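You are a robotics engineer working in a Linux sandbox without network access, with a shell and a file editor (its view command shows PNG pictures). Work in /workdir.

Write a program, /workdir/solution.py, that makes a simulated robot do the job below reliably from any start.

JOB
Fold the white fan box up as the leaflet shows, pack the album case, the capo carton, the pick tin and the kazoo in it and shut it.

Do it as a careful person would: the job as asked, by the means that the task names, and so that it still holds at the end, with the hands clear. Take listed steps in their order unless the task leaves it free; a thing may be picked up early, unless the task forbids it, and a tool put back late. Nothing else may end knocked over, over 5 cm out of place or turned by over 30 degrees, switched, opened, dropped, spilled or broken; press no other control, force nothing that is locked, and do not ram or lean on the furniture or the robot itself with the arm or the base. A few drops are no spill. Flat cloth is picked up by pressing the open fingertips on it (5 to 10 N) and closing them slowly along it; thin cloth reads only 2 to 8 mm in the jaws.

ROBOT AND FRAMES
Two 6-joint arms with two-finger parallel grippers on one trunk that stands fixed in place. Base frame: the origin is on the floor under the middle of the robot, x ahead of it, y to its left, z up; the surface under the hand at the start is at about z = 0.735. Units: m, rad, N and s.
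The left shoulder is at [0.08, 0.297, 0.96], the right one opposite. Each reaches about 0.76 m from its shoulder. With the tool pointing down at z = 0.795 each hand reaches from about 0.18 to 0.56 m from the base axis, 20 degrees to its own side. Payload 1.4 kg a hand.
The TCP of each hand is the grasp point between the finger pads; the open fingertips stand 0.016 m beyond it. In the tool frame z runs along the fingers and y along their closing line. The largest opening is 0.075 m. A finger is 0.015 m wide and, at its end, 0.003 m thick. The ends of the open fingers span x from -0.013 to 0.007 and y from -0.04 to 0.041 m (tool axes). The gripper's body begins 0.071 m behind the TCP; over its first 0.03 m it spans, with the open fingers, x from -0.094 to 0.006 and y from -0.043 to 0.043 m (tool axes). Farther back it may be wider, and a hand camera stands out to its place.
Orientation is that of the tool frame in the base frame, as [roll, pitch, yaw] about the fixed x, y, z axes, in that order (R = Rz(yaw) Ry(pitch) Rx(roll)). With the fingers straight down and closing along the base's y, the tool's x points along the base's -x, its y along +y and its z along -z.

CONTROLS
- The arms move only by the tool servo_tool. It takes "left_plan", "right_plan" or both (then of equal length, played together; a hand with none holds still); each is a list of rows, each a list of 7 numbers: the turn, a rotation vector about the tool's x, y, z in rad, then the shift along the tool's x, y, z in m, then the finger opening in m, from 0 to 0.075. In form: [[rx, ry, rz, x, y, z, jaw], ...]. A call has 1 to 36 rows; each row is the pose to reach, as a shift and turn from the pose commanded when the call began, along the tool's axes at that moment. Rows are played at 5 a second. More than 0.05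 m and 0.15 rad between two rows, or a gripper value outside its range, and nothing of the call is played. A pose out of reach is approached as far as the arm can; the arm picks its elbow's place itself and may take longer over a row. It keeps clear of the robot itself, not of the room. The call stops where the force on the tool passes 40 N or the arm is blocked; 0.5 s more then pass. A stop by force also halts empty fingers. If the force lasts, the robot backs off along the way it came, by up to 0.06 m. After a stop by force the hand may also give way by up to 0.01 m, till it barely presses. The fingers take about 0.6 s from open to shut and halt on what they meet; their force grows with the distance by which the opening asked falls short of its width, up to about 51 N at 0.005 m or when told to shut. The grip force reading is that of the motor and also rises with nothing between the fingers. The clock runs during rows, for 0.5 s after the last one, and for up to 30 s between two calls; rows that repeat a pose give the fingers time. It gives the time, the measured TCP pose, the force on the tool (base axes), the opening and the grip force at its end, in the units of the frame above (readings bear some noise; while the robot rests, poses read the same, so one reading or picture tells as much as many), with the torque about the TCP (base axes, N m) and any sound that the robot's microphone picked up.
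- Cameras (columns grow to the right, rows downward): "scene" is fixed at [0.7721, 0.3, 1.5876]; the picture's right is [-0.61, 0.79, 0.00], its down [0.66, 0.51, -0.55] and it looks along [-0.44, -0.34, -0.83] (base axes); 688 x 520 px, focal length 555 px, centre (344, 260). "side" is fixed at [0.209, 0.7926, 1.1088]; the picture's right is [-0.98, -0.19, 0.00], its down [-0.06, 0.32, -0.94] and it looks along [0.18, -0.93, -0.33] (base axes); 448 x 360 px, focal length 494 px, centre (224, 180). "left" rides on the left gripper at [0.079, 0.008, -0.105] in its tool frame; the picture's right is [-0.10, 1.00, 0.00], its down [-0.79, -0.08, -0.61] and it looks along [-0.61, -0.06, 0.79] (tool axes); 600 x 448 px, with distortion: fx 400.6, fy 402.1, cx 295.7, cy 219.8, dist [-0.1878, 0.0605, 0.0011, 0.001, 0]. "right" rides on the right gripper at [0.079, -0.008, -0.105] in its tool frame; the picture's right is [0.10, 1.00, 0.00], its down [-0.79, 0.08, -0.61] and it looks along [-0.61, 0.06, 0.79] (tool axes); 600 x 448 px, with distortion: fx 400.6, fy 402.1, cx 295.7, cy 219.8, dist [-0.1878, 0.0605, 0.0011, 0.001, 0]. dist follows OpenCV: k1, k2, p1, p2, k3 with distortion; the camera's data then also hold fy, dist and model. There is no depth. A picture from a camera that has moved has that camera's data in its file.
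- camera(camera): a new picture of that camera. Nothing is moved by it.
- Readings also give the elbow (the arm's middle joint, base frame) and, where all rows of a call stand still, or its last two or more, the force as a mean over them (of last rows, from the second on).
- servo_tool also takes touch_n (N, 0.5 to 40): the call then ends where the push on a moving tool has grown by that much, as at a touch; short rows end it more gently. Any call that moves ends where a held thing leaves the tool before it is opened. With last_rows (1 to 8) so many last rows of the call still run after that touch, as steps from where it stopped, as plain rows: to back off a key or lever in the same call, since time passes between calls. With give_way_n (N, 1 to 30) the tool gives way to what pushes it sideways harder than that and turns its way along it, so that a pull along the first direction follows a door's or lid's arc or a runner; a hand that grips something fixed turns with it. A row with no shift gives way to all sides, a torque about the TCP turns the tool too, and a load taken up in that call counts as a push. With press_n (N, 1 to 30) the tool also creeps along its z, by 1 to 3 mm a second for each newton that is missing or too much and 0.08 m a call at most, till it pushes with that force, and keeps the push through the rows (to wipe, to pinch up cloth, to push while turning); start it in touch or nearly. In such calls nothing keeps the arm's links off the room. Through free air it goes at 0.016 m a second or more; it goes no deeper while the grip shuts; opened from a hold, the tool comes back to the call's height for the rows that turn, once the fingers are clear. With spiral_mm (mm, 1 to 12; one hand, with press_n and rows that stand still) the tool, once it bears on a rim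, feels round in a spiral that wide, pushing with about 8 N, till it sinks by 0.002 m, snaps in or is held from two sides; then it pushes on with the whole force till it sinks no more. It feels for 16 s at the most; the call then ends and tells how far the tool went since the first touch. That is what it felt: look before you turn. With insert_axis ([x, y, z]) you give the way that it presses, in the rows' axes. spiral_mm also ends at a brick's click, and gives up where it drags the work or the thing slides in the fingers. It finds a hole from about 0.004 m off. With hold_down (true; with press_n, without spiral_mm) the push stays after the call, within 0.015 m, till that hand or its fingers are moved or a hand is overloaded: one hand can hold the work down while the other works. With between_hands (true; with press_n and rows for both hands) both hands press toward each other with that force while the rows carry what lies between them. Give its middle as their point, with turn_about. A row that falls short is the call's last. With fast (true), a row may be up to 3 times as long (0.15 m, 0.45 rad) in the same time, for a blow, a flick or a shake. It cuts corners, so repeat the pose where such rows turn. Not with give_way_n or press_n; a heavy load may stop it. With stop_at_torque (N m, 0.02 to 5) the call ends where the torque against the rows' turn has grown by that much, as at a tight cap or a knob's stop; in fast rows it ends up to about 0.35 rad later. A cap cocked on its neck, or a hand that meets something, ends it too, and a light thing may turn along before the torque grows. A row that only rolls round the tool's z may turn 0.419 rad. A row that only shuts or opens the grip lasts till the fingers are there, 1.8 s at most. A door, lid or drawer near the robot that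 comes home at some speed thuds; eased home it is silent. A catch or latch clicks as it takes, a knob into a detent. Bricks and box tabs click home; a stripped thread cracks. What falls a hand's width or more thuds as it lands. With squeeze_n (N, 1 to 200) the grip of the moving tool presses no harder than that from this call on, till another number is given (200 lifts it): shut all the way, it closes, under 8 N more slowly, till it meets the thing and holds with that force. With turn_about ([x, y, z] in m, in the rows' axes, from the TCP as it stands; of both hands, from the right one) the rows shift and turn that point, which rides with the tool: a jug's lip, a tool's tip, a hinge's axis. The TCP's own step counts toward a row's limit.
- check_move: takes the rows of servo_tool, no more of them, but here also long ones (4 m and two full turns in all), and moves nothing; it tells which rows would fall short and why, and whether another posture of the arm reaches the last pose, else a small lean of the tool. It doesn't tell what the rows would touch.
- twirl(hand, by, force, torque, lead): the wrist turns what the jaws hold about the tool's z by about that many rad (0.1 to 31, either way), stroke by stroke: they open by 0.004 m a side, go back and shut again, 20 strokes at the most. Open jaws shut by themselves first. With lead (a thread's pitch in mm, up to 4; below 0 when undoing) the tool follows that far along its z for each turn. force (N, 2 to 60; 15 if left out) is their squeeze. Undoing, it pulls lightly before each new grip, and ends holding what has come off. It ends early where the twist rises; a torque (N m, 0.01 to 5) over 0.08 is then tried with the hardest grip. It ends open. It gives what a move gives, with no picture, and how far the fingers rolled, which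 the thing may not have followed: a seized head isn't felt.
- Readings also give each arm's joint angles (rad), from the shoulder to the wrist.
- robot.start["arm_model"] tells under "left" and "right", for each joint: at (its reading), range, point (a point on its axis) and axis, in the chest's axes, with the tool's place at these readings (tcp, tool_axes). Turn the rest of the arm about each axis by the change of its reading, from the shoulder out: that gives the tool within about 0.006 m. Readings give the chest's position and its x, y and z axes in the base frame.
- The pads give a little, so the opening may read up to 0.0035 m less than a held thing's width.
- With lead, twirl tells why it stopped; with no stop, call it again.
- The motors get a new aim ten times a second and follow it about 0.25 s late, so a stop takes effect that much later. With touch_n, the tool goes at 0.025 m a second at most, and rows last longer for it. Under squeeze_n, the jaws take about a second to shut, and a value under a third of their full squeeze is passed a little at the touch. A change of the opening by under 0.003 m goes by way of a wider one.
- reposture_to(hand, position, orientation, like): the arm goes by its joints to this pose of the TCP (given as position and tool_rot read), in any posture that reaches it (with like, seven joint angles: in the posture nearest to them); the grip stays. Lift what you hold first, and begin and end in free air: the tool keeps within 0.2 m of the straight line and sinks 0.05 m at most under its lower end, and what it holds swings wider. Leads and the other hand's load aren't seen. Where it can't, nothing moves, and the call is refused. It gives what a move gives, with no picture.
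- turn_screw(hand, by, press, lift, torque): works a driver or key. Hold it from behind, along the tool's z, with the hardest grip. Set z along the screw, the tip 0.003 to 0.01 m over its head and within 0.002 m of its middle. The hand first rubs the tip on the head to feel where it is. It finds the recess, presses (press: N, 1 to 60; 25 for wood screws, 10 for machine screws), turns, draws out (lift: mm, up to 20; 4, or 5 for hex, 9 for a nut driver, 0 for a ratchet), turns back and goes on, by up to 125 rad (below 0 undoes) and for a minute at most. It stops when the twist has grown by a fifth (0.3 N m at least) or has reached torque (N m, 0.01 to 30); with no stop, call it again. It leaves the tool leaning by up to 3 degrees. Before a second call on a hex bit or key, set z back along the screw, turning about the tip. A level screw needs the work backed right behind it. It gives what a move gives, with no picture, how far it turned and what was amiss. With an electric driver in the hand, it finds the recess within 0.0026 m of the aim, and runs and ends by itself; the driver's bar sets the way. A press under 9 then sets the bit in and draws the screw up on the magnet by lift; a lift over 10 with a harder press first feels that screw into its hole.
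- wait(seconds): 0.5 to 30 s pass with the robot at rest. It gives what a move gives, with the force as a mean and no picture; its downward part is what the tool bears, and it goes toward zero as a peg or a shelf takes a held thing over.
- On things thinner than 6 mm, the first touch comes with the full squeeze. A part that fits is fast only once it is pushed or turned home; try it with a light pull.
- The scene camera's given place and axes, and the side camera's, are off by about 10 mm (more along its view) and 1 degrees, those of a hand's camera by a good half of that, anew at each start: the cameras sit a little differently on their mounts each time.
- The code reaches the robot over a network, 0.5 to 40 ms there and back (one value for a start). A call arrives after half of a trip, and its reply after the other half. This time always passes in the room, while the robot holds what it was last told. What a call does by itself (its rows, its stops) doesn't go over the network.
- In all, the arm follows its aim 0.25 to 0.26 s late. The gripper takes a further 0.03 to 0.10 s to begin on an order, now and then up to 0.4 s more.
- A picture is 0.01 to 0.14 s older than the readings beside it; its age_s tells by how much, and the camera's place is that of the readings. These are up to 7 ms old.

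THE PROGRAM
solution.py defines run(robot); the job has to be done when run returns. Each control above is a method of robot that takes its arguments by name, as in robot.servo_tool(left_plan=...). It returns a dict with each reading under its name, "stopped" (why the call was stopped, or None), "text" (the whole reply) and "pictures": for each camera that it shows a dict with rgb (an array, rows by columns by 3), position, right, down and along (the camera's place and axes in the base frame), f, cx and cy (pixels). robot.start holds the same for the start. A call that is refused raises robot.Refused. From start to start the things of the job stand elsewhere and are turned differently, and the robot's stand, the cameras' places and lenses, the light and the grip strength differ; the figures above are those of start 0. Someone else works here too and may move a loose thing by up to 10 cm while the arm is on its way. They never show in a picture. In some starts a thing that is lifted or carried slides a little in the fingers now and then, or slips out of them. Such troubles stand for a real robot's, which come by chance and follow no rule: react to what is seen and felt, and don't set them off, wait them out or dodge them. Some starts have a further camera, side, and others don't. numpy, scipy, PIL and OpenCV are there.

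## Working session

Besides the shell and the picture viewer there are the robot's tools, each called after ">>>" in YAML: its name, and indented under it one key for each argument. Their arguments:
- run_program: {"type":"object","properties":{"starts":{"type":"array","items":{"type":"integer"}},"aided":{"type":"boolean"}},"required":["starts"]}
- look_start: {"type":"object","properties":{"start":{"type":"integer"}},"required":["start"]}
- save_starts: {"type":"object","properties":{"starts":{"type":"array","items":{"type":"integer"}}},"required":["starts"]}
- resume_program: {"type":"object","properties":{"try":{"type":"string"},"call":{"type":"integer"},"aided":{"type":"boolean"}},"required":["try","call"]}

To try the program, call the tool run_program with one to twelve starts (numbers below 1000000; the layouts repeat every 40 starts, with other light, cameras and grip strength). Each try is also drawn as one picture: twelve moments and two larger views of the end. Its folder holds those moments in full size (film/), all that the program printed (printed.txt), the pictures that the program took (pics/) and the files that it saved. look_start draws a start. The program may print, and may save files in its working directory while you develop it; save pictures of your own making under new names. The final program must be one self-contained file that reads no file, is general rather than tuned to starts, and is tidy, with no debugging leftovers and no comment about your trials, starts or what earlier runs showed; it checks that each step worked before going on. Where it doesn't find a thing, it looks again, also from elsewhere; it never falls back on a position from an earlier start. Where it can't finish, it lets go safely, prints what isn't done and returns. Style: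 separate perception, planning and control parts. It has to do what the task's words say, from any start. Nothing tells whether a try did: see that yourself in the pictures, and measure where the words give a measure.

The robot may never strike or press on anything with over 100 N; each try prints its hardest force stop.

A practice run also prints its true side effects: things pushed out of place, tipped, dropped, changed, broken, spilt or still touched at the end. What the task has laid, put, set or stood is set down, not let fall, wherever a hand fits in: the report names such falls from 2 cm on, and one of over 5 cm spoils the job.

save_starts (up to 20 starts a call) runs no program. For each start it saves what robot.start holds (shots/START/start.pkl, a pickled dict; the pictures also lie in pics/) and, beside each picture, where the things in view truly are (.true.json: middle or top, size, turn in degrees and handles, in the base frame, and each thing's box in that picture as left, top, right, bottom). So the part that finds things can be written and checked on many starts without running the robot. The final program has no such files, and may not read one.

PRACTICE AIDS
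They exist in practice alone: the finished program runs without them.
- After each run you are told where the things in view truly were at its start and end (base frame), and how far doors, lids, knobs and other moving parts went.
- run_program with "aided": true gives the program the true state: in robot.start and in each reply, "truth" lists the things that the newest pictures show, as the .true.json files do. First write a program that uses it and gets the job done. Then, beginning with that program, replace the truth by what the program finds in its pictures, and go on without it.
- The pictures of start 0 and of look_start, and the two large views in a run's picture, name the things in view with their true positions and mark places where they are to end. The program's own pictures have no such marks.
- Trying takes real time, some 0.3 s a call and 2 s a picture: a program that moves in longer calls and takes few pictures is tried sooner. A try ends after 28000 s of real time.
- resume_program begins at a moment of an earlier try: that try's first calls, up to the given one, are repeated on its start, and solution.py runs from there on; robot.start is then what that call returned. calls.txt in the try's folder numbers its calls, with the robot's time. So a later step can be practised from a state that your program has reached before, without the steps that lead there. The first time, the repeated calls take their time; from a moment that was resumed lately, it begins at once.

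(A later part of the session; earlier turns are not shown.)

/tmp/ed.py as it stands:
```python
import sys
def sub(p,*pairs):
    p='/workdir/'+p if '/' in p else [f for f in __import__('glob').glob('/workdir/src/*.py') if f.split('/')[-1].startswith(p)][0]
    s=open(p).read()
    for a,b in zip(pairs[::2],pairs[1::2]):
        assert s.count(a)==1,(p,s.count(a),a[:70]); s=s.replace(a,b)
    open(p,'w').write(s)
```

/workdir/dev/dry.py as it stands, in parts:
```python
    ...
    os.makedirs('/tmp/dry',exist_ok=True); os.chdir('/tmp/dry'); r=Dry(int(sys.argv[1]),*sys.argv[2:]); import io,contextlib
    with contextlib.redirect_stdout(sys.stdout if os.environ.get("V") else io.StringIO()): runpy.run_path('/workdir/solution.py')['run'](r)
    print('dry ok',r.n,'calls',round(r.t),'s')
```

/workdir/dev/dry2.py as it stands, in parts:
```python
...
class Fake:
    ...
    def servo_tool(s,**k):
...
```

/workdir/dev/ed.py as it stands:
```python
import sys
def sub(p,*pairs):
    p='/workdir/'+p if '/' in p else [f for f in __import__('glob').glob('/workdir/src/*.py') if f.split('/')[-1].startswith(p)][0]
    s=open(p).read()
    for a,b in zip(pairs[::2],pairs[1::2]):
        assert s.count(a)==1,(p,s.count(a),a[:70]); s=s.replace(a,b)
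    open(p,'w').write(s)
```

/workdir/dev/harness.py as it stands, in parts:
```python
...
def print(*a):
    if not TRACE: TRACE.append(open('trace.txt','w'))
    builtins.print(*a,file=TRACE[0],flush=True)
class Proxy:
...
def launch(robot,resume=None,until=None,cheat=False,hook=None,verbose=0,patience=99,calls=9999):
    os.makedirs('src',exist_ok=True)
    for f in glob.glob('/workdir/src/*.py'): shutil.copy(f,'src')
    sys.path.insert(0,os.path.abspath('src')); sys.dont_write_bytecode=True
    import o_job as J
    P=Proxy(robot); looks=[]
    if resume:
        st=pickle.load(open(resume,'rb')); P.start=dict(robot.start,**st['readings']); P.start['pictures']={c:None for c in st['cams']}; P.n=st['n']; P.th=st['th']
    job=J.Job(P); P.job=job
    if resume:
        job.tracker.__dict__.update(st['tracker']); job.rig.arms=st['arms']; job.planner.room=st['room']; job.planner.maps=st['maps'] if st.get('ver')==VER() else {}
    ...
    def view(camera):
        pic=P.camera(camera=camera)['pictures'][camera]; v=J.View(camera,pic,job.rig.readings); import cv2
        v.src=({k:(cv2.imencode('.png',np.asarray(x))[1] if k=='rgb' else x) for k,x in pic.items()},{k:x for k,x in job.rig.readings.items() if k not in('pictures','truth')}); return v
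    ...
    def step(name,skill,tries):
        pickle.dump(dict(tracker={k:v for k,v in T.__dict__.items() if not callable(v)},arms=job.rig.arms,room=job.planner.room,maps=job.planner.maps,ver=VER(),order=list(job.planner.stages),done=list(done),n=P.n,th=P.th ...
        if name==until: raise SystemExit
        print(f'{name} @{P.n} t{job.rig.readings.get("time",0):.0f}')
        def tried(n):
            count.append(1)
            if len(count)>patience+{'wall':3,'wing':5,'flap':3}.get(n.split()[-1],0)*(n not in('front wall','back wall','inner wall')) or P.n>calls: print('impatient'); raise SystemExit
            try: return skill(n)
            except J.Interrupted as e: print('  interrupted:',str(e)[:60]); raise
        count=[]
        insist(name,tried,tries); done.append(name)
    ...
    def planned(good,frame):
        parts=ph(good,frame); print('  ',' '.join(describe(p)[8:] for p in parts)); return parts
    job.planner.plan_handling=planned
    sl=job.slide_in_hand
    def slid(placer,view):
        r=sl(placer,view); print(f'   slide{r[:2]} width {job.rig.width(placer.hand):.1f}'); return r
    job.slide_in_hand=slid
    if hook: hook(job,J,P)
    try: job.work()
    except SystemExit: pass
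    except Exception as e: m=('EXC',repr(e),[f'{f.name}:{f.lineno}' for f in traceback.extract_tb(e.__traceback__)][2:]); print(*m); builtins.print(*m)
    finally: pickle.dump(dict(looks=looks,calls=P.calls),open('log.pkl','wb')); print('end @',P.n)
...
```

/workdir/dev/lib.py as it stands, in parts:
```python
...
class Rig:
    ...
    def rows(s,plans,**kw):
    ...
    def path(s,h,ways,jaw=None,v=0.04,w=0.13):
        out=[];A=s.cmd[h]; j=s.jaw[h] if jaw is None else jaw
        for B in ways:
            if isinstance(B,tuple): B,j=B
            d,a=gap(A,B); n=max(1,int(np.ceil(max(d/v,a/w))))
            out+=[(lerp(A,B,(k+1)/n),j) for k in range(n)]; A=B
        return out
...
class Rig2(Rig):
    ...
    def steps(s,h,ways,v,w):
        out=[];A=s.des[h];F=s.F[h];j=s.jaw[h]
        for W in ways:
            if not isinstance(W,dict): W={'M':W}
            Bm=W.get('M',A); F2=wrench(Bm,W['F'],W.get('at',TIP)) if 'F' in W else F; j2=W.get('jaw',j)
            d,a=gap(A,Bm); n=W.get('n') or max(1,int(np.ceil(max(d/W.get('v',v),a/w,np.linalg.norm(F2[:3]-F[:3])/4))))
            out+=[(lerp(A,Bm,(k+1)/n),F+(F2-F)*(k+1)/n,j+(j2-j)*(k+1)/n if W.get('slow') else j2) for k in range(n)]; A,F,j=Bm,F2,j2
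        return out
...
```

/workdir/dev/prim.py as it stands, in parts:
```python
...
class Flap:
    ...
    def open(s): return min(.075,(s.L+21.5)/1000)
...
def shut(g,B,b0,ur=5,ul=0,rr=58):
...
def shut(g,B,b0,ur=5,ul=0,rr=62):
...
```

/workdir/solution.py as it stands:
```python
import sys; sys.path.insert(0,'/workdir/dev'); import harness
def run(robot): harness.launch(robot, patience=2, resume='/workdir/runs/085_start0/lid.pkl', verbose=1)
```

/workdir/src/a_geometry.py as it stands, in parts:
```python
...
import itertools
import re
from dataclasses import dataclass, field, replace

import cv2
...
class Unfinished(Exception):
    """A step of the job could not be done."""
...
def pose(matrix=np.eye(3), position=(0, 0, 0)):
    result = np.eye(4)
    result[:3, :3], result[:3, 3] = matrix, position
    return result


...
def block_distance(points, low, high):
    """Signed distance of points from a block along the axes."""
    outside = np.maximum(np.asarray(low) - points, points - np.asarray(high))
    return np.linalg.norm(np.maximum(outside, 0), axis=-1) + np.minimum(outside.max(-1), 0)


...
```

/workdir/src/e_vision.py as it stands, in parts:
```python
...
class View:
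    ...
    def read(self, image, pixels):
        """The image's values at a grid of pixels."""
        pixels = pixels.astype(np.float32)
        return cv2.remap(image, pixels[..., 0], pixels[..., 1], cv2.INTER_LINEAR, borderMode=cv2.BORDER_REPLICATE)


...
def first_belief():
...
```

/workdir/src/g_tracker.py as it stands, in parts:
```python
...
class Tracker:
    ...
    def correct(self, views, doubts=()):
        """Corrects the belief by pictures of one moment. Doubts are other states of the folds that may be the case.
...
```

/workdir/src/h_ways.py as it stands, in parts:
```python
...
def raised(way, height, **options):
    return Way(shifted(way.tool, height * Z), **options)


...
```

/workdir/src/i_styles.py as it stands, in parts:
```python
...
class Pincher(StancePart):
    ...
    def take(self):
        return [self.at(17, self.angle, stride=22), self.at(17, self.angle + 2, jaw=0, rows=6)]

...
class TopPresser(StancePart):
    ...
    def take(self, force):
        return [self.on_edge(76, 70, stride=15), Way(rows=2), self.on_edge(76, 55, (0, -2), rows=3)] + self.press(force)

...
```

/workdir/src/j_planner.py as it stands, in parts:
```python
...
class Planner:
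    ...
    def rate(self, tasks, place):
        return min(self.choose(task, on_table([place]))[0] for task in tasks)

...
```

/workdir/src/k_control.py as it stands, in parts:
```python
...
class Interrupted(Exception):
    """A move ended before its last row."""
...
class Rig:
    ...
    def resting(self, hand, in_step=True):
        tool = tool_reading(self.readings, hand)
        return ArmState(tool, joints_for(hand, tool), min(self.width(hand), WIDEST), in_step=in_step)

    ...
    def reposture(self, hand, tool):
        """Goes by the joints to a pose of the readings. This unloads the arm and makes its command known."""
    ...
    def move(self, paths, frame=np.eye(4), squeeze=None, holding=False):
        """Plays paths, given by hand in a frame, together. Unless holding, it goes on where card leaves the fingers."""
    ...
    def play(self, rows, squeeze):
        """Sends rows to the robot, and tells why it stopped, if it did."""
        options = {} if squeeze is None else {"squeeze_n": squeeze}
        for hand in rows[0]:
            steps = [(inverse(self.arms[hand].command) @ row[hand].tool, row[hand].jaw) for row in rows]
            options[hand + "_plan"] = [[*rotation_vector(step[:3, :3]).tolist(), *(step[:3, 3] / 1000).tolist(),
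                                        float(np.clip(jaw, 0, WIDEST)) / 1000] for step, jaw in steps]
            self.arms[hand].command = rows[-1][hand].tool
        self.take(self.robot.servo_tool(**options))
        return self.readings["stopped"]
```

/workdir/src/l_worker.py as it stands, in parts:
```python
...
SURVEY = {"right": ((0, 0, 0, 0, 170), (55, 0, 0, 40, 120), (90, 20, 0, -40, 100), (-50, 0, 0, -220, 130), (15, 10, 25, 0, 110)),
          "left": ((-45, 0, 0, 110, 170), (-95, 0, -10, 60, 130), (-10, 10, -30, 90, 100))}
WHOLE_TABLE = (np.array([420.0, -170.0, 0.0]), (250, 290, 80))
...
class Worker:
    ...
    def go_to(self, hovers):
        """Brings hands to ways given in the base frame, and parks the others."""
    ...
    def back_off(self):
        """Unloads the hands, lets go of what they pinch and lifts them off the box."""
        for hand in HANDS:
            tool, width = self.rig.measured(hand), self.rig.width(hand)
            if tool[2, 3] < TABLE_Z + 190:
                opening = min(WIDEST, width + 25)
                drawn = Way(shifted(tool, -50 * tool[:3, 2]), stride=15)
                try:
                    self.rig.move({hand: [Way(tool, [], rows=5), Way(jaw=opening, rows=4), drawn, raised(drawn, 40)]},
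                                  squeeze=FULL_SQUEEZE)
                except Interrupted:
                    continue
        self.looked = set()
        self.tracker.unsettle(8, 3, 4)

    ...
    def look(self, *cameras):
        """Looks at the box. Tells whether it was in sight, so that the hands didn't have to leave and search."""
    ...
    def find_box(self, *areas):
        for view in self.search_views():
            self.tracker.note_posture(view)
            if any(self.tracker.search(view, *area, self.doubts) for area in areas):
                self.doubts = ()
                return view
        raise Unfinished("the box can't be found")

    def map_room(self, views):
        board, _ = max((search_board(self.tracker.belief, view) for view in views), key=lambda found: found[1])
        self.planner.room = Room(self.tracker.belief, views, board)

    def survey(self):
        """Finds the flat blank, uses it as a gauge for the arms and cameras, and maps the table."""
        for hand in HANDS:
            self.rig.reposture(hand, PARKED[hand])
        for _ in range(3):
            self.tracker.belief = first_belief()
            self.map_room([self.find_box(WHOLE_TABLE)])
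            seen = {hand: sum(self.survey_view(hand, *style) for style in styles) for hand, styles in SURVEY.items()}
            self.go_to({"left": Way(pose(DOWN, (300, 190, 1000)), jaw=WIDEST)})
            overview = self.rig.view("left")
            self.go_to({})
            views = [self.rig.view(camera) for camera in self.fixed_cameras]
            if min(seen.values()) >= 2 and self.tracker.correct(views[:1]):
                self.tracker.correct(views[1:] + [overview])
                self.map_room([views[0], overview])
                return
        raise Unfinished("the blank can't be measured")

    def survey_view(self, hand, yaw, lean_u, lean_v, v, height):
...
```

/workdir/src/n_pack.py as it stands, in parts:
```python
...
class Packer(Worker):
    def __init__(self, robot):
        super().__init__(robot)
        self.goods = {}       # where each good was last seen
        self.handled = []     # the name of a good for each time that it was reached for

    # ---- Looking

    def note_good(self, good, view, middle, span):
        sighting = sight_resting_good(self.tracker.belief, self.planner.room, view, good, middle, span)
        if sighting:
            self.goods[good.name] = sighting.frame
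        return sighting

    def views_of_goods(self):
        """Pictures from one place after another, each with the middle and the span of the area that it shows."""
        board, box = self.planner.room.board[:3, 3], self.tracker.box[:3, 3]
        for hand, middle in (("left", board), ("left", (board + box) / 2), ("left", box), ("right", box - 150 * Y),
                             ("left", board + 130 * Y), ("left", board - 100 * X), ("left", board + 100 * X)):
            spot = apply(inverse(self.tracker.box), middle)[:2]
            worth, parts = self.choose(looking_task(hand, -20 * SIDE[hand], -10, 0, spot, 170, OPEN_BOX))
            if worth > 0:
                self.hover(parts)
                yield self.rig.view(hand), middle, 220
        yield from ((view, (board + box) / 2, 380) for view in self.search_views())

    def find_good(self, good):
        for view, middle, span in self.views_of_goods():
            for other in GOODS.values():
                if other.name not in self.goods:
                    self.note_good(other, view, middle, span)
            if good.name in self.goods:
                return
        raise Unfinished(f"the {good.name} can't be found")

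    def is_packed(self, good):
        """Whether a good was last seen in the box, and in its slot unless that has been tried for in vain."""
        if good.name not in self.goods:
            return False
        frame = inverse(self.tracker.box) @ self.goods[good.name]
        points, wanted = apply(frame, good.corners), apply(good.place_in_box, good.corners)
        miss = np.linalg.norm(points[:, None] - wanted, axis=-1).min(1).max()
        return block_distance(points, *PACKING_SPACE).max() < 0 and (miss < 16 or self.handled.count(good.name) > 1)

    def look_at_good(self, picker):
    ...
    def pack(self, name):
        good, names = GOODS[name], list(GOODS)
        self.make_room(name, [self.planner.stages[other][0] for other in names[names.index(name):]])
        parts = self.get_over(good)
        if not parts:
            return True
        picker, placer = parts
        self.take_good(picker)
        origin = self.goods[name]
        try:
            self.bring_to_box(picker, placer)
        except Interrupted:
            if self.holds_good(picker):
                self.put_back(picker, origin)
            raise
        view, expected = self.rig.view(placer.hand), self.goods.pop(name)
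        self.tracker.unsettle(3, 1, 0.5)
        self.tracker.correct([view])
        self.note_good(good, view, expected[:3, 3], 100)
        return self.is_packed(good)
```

```bash
cd /workdir; cat src/c_box.py src/f_room.py src/h_ways.py
```

```text
from a_geometry import *
# ======================================================================================================================
# Model of the box
# ======================================================================================================================

CARD = 2.6
SIDE_CREASE, END_CREASE, EAR_CREASE = 91.5, 81.5, 78.2
LID_CREASE, WING_CREASE, FLAP_CREASE = -135.2, 86.8, -287.8
WALL_HEIGHT = 53.4


@dataclass
class Panel:
    """One stiff part of the blank. Its outline is given as the blank lies flat."""
    name: str
    parent: str
    crease: tuple          # a point on the crease
    outward: tuple         # from the crease into the panel
    outline: list          # counter-clockwise
    creases: tuple = ()    # for each side of the outline that is a crease: its number and the panel that turns on it
    holes: list = field(default_factory=list)

    def __post_init__(self):
        self.outline = np.array(self.outline, float)
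        self.pivot = np.array([*self.crease, CARD / 2])
        self.axis = cross(np.array([*self.outward, 0.0]), Z)
        hull = cv2.convexHull(self.outline.astype(np.float32))[:, 0].astype(float)
        sides = np.roll(hull, -1, 0) - hull
        self.normals = np.column_stack([sides[:, 1], -sides[:, 0]]) / np.linalg.norm(sides, axis=1)[:, None]
        self.limits = (self.normals * hull).sum(1)

    def covers(self, points, margin=0.0):
        return (points[..., :2] @ self.normals.T < self.limits + margin).all(-1)

    def mirrored(self, across_u, names):
        """The panel's twin on the other side of the v axis or of the u axis."""
        flip = np.array([-1, 1] if across_u else [1, -1])
        count = len(self.outline)
        return Panel(self.name.replace(*names), self.parent.replace(*names), self.crease * flip, self.outward * flip,
                     (self.outline * flip)[::-1],
                     tuple(((count - 2 - k) % count, name.replace(*names)) for k, name in self.creases))


def symmetric(half):
    """An outline from its half at u > 0."""
    return half + [(-u, v) for u, v in reversed(half)]


def make_panels():
    """The panels, each after the one it hangs on. The base and the back wall both turn on the back crease."""
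    slots = [[(a, 72.1), (a, 76.5), (b, 76.5), (b, 72.1)] for a, b in ((32.1, 68.9), (-68.9, -32.1))]
    side = Panel("far wall", "base", (SIDE_CREASE, 0), (1, 0),
                 [(SIDE_CREASE, -78), (144.7, -78), (144.7, 78), (SIDE_CREASE, 78)],
                 ((0, "far back ear"), (2, "far front ear"), (3, "far wall")))
    front_ear = Panel("far front ear", "far wall", (0, EAR_CREASE), (0, 1),
                      [(94.9, EAR_CREASE), (143, EAR_CREASE), (142.4, 118.7), (132.9, 137.6), (94.9, 137.9)],
                      ((0, "far front ear"),))
    wing = Panel("far wing", "lid", (WING_CREASE, 0), (1, 0),
                 [(WING_CREASE, -280), (131.7, -263), (131.7, -190), (129.2, -184), (122.6, -171.5), (113, -157),
                  (104.7, -148.3), (94, -141.6), (WING_CREASE, -140.8)], ((8, "far wing"),))
    far_half = [side, front_ear, front_ear.mirrored(False, ("front", "back")), wing]
    middle = [
        Panel("base", "", (0, -END_CREASE), (0, 1), symmetric([(SIDE_CREASE, -END_CREASE), (SIDE_CREASE, END_CREASE)]),
              ((0, "far wall"), (1, "front wall"), (2, "near wall"), (3, "back wall")), slots),
        Panel("front wall", "base", (0, END_CREASE), (0, 1), symmetric([(93, END_CREASE), (93, 134.5)]),
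              ((1, "wall top"), (3, "front wall"))),
        Panel("wall top", "front wall", (0, 134.5), (0, 1), symmetric([(89, 134.5), (89, 141.5)]),
              ((1, "inner wall"), (3, "wall top"))),
        Panel("inner wall", "wall top", (0, 141.5), (0, 1),
              symmetric([(89, 141.5), (86, 192), (67, 192), (65, 195), (36, 195), (34, 192)]), ((11, "inner wall"),)),
        Panel("back wall", "", (0, -END_CREASE), (0, -1), symmetric([(91.5, LID_CREASE), (91.5, -END_CREASE)]),
              ((1, "back wall"), (3, "lid"))),
        Panel("lid", "back wall", (0, LID_CREASE), (0, -1), symmetric([(87.5, FLAP_CREASE), (87.5, LID_CREASE)]),
              ((0, "far wing"), (1, "lid"), (2, "near wing"), (3, "flap"))),
        Panel("flap", "lid", (0, FLAP_CREASE), (0, -1), symmetric([(71, -332), (82, FLAP_CREASE)]), ((1, "flap"),))]
    return {panel.name: panel for panel in middle + far_half + [p.mirrored(True, ("far", "near")) for p in far_half]}


PANELS = make_panels()


def panel_frames(box, folds):
    """Where each panel is, for the box frame and the fold angles by name."""
    frames = {"": box}
    for name, panel in PANELS.items():
        frames[name] = frames[panel.parent] @ hinged(panel.pivot, panel.axis, folds.get(name, 0.0))
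    del frames[""]
    return frames


def lineage(name):
    """The panels whose folding moves this one."""
    return [name] + lineage(PANELS[name].parent) if name else []


def outline_samples(outline, spacing):
    """Points along a closed outline, their outward normals and the number of the side of each."""
    points, normals, sides = [], [], []
    for number, (start, end) in enumerate(zip(outline, np.roll(outline, -1, 0))):
        count = int(length(end - start) / spacing)
        direction = unit(end - start)
        for share in (np.arange(count) + 0.5) / max(count, 1):
            points.append([*(start + share * (end - start)), 0])
            normals.append([direction[1], -direction[0], 0])
            sides.append(number)
    return np.array(points), np.array(normals), np.array(sides)


def card_points(folds, left_out=()):
    """Points on the edges of the panels, in the box frame, but for those that turn with the ones left out."""
    return np.vstack([apply(frame, RIMS[name]) for name, frame in panel_frames(np.eye(4), folds).items()
                      if not set(left_out) & set(lineage(name))])


RIMS = {name: np.vstack([outline_samples(panel.outline, 20)[0], np.pad(panel.outline, ((0, 0), (0, 1)))])
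        for name, panel in PANELS.items()}
from e_vision import *
# ======================================================================================================================
# Perception: searching the table, and what stands on it
# ======================================================================================================================

BOARD_LOW, BOARD_HIGH = np.array([-150.0, -85.0, 0.0]), np.array([150.0, 85.0, 9.0])
GOODS_ZONE = ((-140, -62, 0), (135, 62, 36))
CELL = 5.0
MAP_X, MAP_Y = np.arange(80, 860, CELL), np.arange(-800, 520, CELL)


def sampled(view, eye, image, free, points):
    """The image's values where points show, and which of them are in sight."""
    local = (points - eye[:3, 3]) @ eye[:3, :3]
    pixels = view.pixels(local)
    seen = view.inside(pixels, 1) & (local[..., 2] > 30)
    columns, rows = np.moveaxis((pixels * seen[..., None] + 0.5).astype(int), -1, 0)
    return image[rows, columns], seen & (free[rows, columns] > 0.5)


def outline_contrast(view, eye, image, free, rim, outwards, places, width):
    """For each place of a thing, how much higher the image is just inside its rim than just outside (-1 to 1)."""
    scores = []
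    for frames in np.array_split(on_table(places), 1 + len(places) // 4000):
        (inner, inner_seen), (outer, outer_seen) = (
            sampled(view, eye, image, free, apply(frames, rim + side * width * outwards)) for side in (-1, 1))
        seen = inner_seen & outer_seen
        scores.append((np.tanh(inner - outer) * seen).sum(1) / (0.6 * seen.sum(1) + 0.4 * len(rim)))
    return np.concatenate(scores)


def search_outline(view, eye, image, free, rim, outwards, middle, spans):
    """The best place (x, y, yaw) of an outline within the spans around a middle, and its contrast."""
    few = slice(None, None, 1 + len(rim) // 70)
    places = middle + grid(*(np.arange(-span, span + 1, step) for span, step in zip(spans, (12, 12, 4))))
    scores = outline_contrast(view, eye, image, free, rim[few], outwards[few], places, 10)
    nearby = grid(np.arange(-9, 10, 3), np.arange(-9, 10, 3), np.arange(-3, 4))
    places = (places[np.argsort(-scores)[:12], None] + nearby).reshape(-1, 3)
    scores = outline_contrast(view, eye, image, free, rim, outwards, places, 4)
    return places[scores.argmax()], scores.max()


def search_box(belief, view, middle, spans):
    """Looks for the box, folded as it is believed to be, as a pale thing on the wood."""
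    eye, frame = camera_pose(belief, view), on_table(middle)
    frames = panel_frames(frame, fold_angles(belief))
    rim, outwards = (np.vstack(values) for values in zip(*(
        (apply(frames[name], points), normals @ frames[name][:3, :3].T)
        for name, (points, normals, _, _) in PANEL_SAMPLES.items())))
    on_outline = ~np.any(card_on_rays(frames, eye[:3, 3], rim + 6 * outwards), 0)
    rim, outwards = within(frame, rim[on_outline][::3]), outwards[on_outline][::3] @ frame[:3, :3]
    colour = cv2.GaussianBlur(view.rgb.astype(np.float32), (0, 0), 1.0)
    paleness = (colour[..., 2] - 0.4 * colour[..., 0]) / (0.2 * np.percentile(colour[..., 2], 95))
    return search_outline(view, eye, paleness, free_pixels(belief, view), rim, outwards, middle, spans)


def search_board(belief, view):
    """Looks for the dark board that the goods lie on."""
    outline = corners(BOARD_LOW[:2], BOARD_HIGH[:2])[[0, 2, 3, 1]]
    rim, outwards, _ = outline_samples(outline, 8.0)
    darkness = -1.5 * np.log(cv2.GaussianBlur(view.rgb[..., 0].astype(np.float32), (0, 0), 1.0) + 20)
    return search_outline(view, camera_pose(belief, view), darkness, free_pixels(belief, view),
                          rim + 5 * Z, outwards, np.array([450, 170, 0]), (200, 230, 24))


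def grown(cells, distance):
    size = 2 * int(distance / CELL) + 1
    return cv2.dilate(cells.astype(np.uint8), np.ones((size, size))) > 0


class Room:
    """The table's near edge, the goods board and a map of the other things that stand on the table."""

    def __init__(self, belief, views, board):
        self.board = on_table(board)
        cells = grid(MAP_X, MAP_Y, [TABLE_Z]).reshape(len(MAP_X), len(MAP_Y), 3)
        blank = np.any([PANELS[name].covers(within(frame, cells)) for name, frame in
                        panel_frames(box_frame(belief), {}).items()], 0)
        known = grown(blank, 15) | (block_distance(within(self.board, cells), BOARD_LOW, BOARD_HIGH) < 35)
        beside_blank = grown(blank, 60) & ~known
        votes, steps, sights = np.zeros(blank.shape), np.zeros(len(MAP_X)), np.zeros(len(MAP_X))
        for view in views:
            colour = np.log(cv2.GaussianBlur(view.rgb.astype(np.float32), (0, 0), 1.2) + 8)
            colour, seen = sampled(view, camera_pose(belief, view), colour, free_pixels(belief, view), cells)
            if min((seen & beside_blank).sum(), (seen & blank).sum()) < 50:
                continue
            warmth = colour[..., 0] - colour[..., 2]
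            wood, card = np.median(warmth[seen & beside_blank]), np.median(warmth[seen & blank])
            seen &= ~known
            votes += np.where(np.abs((warmth - wood) / (wood - card) - 0.25) < 0.55, 1, -1) * seen
            across = seen[3:] & seen[:-3] & (MAP_Y < 400)
            steps[2:-1] += (np.clip(colour[3:, :, 0] - colour[:-3, :, 0], -0.3, 0.3) / 0.3 * across).sum(1)
            sights[2:-1] += across.sum(1)
        # The floor is darker than the table. Where that step doesn't show, the table counts only up to the board.
        board_end = board[0] + BOARD_LOW[0]
        steps = steps / (sights + 20) * (MAP_X < board_end - 20) * (MAP_X > board_end - 100)
        self.edge = MAP_X[steps.argmax()] if steps.max() > 0.25 else board_end - 30
        things = ((votes < 0) & (MAP_X > self.edge + 100)[:, None]).astype(np.uint8)
        things = cv2.morphologyEx(things, cv2.MORPH_CLOSE, np.ones((3, 3)))
        things = cv2.morphologyEx(things, cv2.MORPH_OPEN, np.ones((7, 7)))
        self.distances = CELL * (cv2.distanceTransform(1 - things, cv2.DIST_L2, 3).clip(0, 99)
                                 - cv2.distanceTransform(things, cv2.DIST_L2, 3))

    def thing_distance(self, points):
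        """How far points are from the other things, which are low or lean back."""
        rows = np.clip((points[..., 0] - MAP_X[0]) / CELL + 0.5, 0, len(MAP_X) - 1).astype(int)
        columns = np.clip((points[..., 1] - MAP_Y[0]) / CELL + 0.5, 0, len(MAP_Y) - 1).astype(int)
        return self.distances[rows, columns] + 0.3 * (points[..., 2] - TABLE_Z)

    def clearance(self, points):
        """How far points are from the board, its goods and the other things."""
        local = within(self.board, points)
        return np.minimum.reduce([self.thing_distance(points), block_distance(local, BOARD_LOW, BOARD_HIGH),
                                  block_distance(local, *GOODS_ZONE)])

    def ground(self, point):
        """The height of the board or the table under a point."""
        on_board = (np.abs(apply(inverse(self.board), point)[:2]) < BOARD_HIGH[:2]).all()
        return TABLE_Z + BOARD_HIGH[2] * on_board
from c_box import *
from b_arm import *
# ======================================================================================================================
# Planning: paths of a hand
# ======================================================================================================================

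DOWN = np.diag([-1.0, 1.0, -1.0])
SHUT = 2.0


@dataclass
class Way:
    """A point of a hand's path. What is left out stays as it was at the point before."""
    tool: np.ndarray = None
    pushes: list = None       # pairs of a force and the point of the tool that exerts it
    jaw: float = None
    rows: int = 0             # 0: as many as the stride needs
    stride: float = 30.0
    gliding: bool = False     # the opening changes row by row, not at once

    def wrench(self, tool):
        """Force and moment about the TCP."""
        return sum((np.r_[force, cross(tool[:3, :3] @ point, force)] for force, point in self.pushes), np.zeros(6))


def turned_wrench(frames, wrenches):
    axes = np.swapaxes(frames[..., :3, :3], -1, -2)
    return np.concatenate([wrenches[..., :3] @ axes, wrenches[..., 3:] @ axes], -1)


def path_rows(ways, tool, wrench, jaw):
    """The pose, wrench and opening of each row of a path that begins in the given state."""
    rows = []
    for way in ways:
        next_tool = tool if way.tool is None else way.tool
        next_wrench = wrench if way.pushes is None else way.wrench(next_tool)
        next_jaw = jaw if way.jaw is None else way.jaw
        distance, angle = separation(tool, next_tool)
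        count = way.rows or int(np.ceil(max(distance / way.stride, angle / 6, length((next_wrench - wrench)[:3]) / 4, 1)))
        for share in np.arange(1, count + 1) / count:
            rows.append((between(tool, next_tool, share), wrench + share * (next_wrench - wrench),
                         jaw + share * (next_jaw - jaw) if way.gliding else next_jaw))
        tool, wrench, jaw = next_tool, next_wrench, next_jaw
    return rows


def path_points(ways):
    """The poses, wrenches and openings at the points of a path, as arrays."""
    rows = path_rows([replace(way, rows=1) for way in ways], ways[0].tool, np.zeros(6), SHUT)
    return [np.array(values) for values in zip(*rows)]


def pointing(yaw=0.0, lean_x=0.0, lean_y=0.0):
    """Tool axes with the fingers down but leaning toward x and y. At yaw 0 the camera is on the side of -x."""
    return rotation(np.radians([lean_y, -lean_x, 0])) @ turn(Z, yaw) @ DOWN


def placed(axes, contact, point):
    """The tool pose with these axes whose contact point lies at the point."""
    return pose(axes, np.asarray(point, float) - axes @ contact)


def raised(way, height, **options):
    return Way(shifted(way.tool, height * Z), **options)


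@dataclass
class Stance:
    """A hand that works in the upright x-z plane of a frame, with its closing line in that plane.

    facing is the side, along the frame's y, to which the fingers widen; the camera is on the other one.
    lean points the fingers toward that side, out of the plane; a tilt points them toward x, within it.
    """
    hand: str
    frame: np.ndarray
    facing: int
    lean: float = 0.0

    def tip(self, offset=0.0):
        """The point of the fingertips that comes down first, this far from their middle toward x."""
        return np.array([np.interp(self.lean, [-3, 3], [-8, 6]), -self.facing * offset, TIP_Z])

    def way(self, x, z, tilt, contact, force=None, **options):
        axes = turn(Y, -tilt) @ turn(Z, 90 * self.facing) @ DOWN @ turn(Y, -self.lean)
        if force is not None:
            options["pushes"] = [self.push(*force, contact)]
        return Way(self.frame @ placed(axes, contact, (x, 0, z)), **options)

    def push(self, x, z, contact):
        return self.frame[:3, :3] @ [x, 0, z], contact

    def locate(self, tool, contact):
        """x and z of a point of the tool."""
        return apply(inverse(self.frame) @ tool, contact)[::2]


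def crease_frame(name, along, folds):
    """The frame on a panel's crease, with x into the unfolded panel, in the box frame. along is its u or v."""
    panel = PANELS[name]
    origin = np.where(np.equal(panel.outward, 0), along, panel.crease)
    parent = panel_frames(np.eye(4), folds).get(panel.parent, np.eye(4))
    return parent @ pose(turn(Z, angle_of(*panel.outward)), (*origin, 0))


def lengthwise(hand, u, lean):
    """A stance whose x is the box's v, with the camera toward the near side."""
    return Stance(hand, pose(turn(Z, 90), (u, 0, 0)), -1, lean)


def polar(radius, degrees):
    return radius * np.array([cos(degrees), sin(degrees)])
```

```bash
cd /workdir; cat > src/o_job.py <<'E'
from m_fold import *
from n_pack import *
# ======================================================================================================================
# The job
# ======================================================================================================================


class Job(BoxFolder, Packer):
    def __init__(self, robot):
        super().__init__(robot)
        self.steps = []       # those that are left, each with its name, its skill and its number of tries

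    def list_steps(self):
        place = self.tracker.belief["box"]
        walls = sorted(WALLS_UP, key=lambda name: -self.planner.rate(self.planner.stages[name], place))
        self.planner.stages = {name: self.planner.stages[name] for name in (*walls, *self.planner.stages)}
        return ([(name, self.stand_panel_up, 12) for name in walls] + [(name, self.fold_ear, 5) for name in EARS]
                + [("front wall", self.raise_front_wall, 4), ("wall top", self.crease_wall_top, 4)]
                + [("inner wall", self.lock_front, 8), ("back wall", self.fold_back_wall, 4)]
                + [(name, self.stand_panel_up, 12) for name in ("near wing", "far wing", "flap")]
                + [("tray", self.set_tray_down, 4)] + [(name, self.pack, 6) for name in GOODS]
                + [("contents", self.check_contents, 3), ("lid", self.shut_lid, 3)])

    def insist(self, name, skill, tries):
        """Repeats a skill until it tells that its step is done."""
        is_upset = False
        for _ in range(tries):
            try:
                if is_upset:
                    self.back_off()
                    self.look("scene", *HANDS)
                    is_upset = False
                if skill(name):
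                    return
            except Interrupted:
                self.failed += self.busy
                is_upset = True
        raise Unfinished(f"the step with the {name} didn't succeed")

    def work(self):
        if not self.steps:
            self.survey()
            self.steps = self.list_steps()
        while self.steps:
            self.insist(*self.steps[0])
            del self.steps[0]

    def clear_hands(self):
        """Lets go of everything and parks the hands."""
        self.back_off()
        with suppress(Interrupted):
            if self.planner.room:
                self.go_to({})


def run(robot):
    job = Job(robot)
    try:
        job.work()
        print("The box is folded, packed and shut.")
    except Unfinished as reason:
        print(f"Stopped, as {reason}. Not done: {', '.join(step[0] for step in job.steps) or 'all steps'}.")
    job.clear_hands()
E
PYTHONPATH=dev python - <<'E'
from ed import sub
sub('a_','import re\n','import re\nfrom contextlib import suppress\n')
sub('k_','''            self.arms[hand].command = rows[-1][hand].tool
        self.take(self.robot.servo_tool(**options))
''','''            self.arms[hand].command = rows[-1][hand].tool
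        try:
            self.take(self.robot.servo_tool(**options))
        except self.robot.Refused as refusal:
            self.arms = {hand: self.resting(hand, in_step=False) for hand in HANDS}
            raise Interrupted(str(refusal)) from refusal
''')
sub('l_','''                try:
                    self.rig.move({hand: [Way(tool, [], rows=5), Way(jaw=opening, rows=4), drawn, raised(drawn, 40)]},
                                  squeeze=FULL_SQUEEZE)
                except Interrupted:
                    continue
''','''                with suppress(Interrupted):
                    self.rig.move({hand: [Way(tool, [], rows=5), Way(jaw=opening, rows=4), drawn, raised(drawn, 40)]},
                                  squeeze=FULL_SQUEEZE)
''','''        """Finds the flat blank, uses it as a gauge for the arms and cameras, and maps the table."""
        for hand in HANDS:
            self.rig.reposture(hand, PARKED[hand])
        for _ in range(3):
            self.tracker.belief = first_belief()
            self.map_room([self.find_box(WHOLE_TABLE)])
            seen = {hand: sum(self.survey_view(hand, *style) for style in styles) for hand, styles in SURVEY.items()}
            self.go_to({"left": Way(pose(DOWN, (300, 190, 1000)), jaw=WIDEST)})
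            overview = self.rig.view("left")
            self.go_to({})
            views = [self.rig.view(camera) for camera in self.fixed_cameras]
            if min(seen.values()) >= 2 and self.tracker.correct(views[:1]):
                self.tracker.correct(views[1:] + [overview])
                self.map_room([views[0], overview])
                return
        raise Unfinished("the blank can't be measured")
''','''        for _ in range(4):
            with suppress(Interrupted):
                if self.gauge_blank():
                    return
        raise Unfinished("the blank can't be measured")

    def gauge_blank(self):
        """Finds the flat blank, uses it as a gauge for the arms and cameras, and maps the table."""
        for hand in HANDS:
            self.rig.reposture(hand, PARKED[hand])
        self.tracker.belief = first_belief()
        self.map_room([self.find_box(WHOLE_TABLE)])
        seen = [sum(self.survey_view(hand, *style) for style in styles) for hand, styles in SURVEY.items()]
        self.go_to({"left": Way(pose(DOWN, (300, 190, 1000)), jaw=WIDEST)})
        overview = self.rig.view("left")
        self.go_to({})
        views = [self.rig.view(camera) for camera in self.fixed_cameras]
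        if min(seen) < 2 or not self.tracker.correct(views[:1]):
            return False
        self.tracker.correct(views[1:] + [overview])
        self.map_room([views[0], overview])
        return True
''')
sub('n_','''        self.handled = []     # the name of a good for each time that it was reached for
''','''        self.handled = []     # the name of a good for each time that it was reached for
        self.settled = set()  # the goods that may stay wherever they lie in the box
''','''        """Whether a good was last seen in the box, and in its slot unless that has been tried for in vain."""''',
'''        """Whether a good was last seen in the box, and in its slot as long as that matters."""''',
'''        miss = np.linalg.norm(points[:, None] - wanted, axis=-1).min(1).max()
        return block_distance(points, *PACKING_SPACE).max() < 0 and (miss < 16 or self.handled.count(good.name) > 1)
''','''        if good.name in self.settled or self.handled.count(good.name) > 1:
            return block_distance(points, *PACKING_SPACE).max() < 8
        miss = np.linalg.norm(points[:, None] - wanted, axis=-1).min(1).max()
        return block_distance(points, *PACKING_SPACE).max() < 0 and miss < 16
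''','''    def views_of_goods(self):
        """Pictures from one place after another, each with the middle and the span of the area that it shows."""
        board, box = self.planner.room.board[:3, 3], self.tracker.box[:3, 3]
        for hand, middle in (("left", board), ("left", (board + box) / 2), ("left", box), ("right", box - 150 * Y),
                             ("left", board + 130 * Y), ("left", board - 100 * X), ("left", board + 100 * X)):
''','''    def views_of_goods(self, is_box_first):
        """Pictures from one place after another, each with the middle and the span of the area that it shows."""
        board, box = self.planner.room.board[:3, 3], self.tracker.box[:3, 3]
        at_box = [("left", box), ("right", box)]
        at_board = [("left", board), ("left", (board + box) / 2)]
        around = [("right", box - 150 * Y), ("left", board + 130 * Y), ("left", board - 100 * X), ("left", board + 100 * X)]
        for hand, middle in (at_box + at_board if is_box_first else at_board + at_box) + around:
''','''self.views_of_goods():''','''self.views_of_goods(good.name in self.handled):''',
'''        self.note_good(good, view, expected[:3, 3], 100)
        return self.is_packed(good)
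''','''        self.note_good(good, view, expected[:3, 3], 100)
        return self.is_packed(good)

    def check_contents(self, _):
        """Looks for all goods anew, and packs those that don't lie in the box."""
        self.goods.clear()
        self.settled = set(GOODS)
        for name, good in GOODS.items():
            if name not in self.goods:
                self.find_good(good)
        strays = [name for name, good in GOODS.items() if not self.is_packed(good)]
        return all([self.pack(name) for name in strays])
''')
sub('dev/harness.py',"for k in('goods','handled')","for k in('goods','handled','settled')","    try: job.work()\n","    try: job.work(); job.clear_hands(); print('DONE')\n")
E
cat > dev/build.py <<'E'
import glob,re,sys
out=[]
for f in sorted(glob.glob('/workdir/src/*.py')):
    t=re.sub(r'^from [a-z]_\w+ import \*\n','',open(f).read(),flags=re.M); out.append(t.strip('\n'))
open(sys.argv[1] if len(sys.argv)>1 else '/workdir/solution.py','w').write('\n\n\n'.join(out)+'\n')
E
cat > dev/stub.sh <<'E'
#!/bin/bash
printf "import sys; sys.path.insert(0,'/workdir/dev'); import harness\ndef run(robot): harness.launch(robot, $1)\n" > /workdir/solution.py
E
chmod +x dev/stub.sh; python dev/build.py /tmp/sol.py; cd /tmp; python -c "import sol"; python -m pyflakes sol.py 2>&1 | head; cd /workdir; dev/stub.sh "patience=2, calls=900"
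```

```text
python3.13: No module named pyflakes
```

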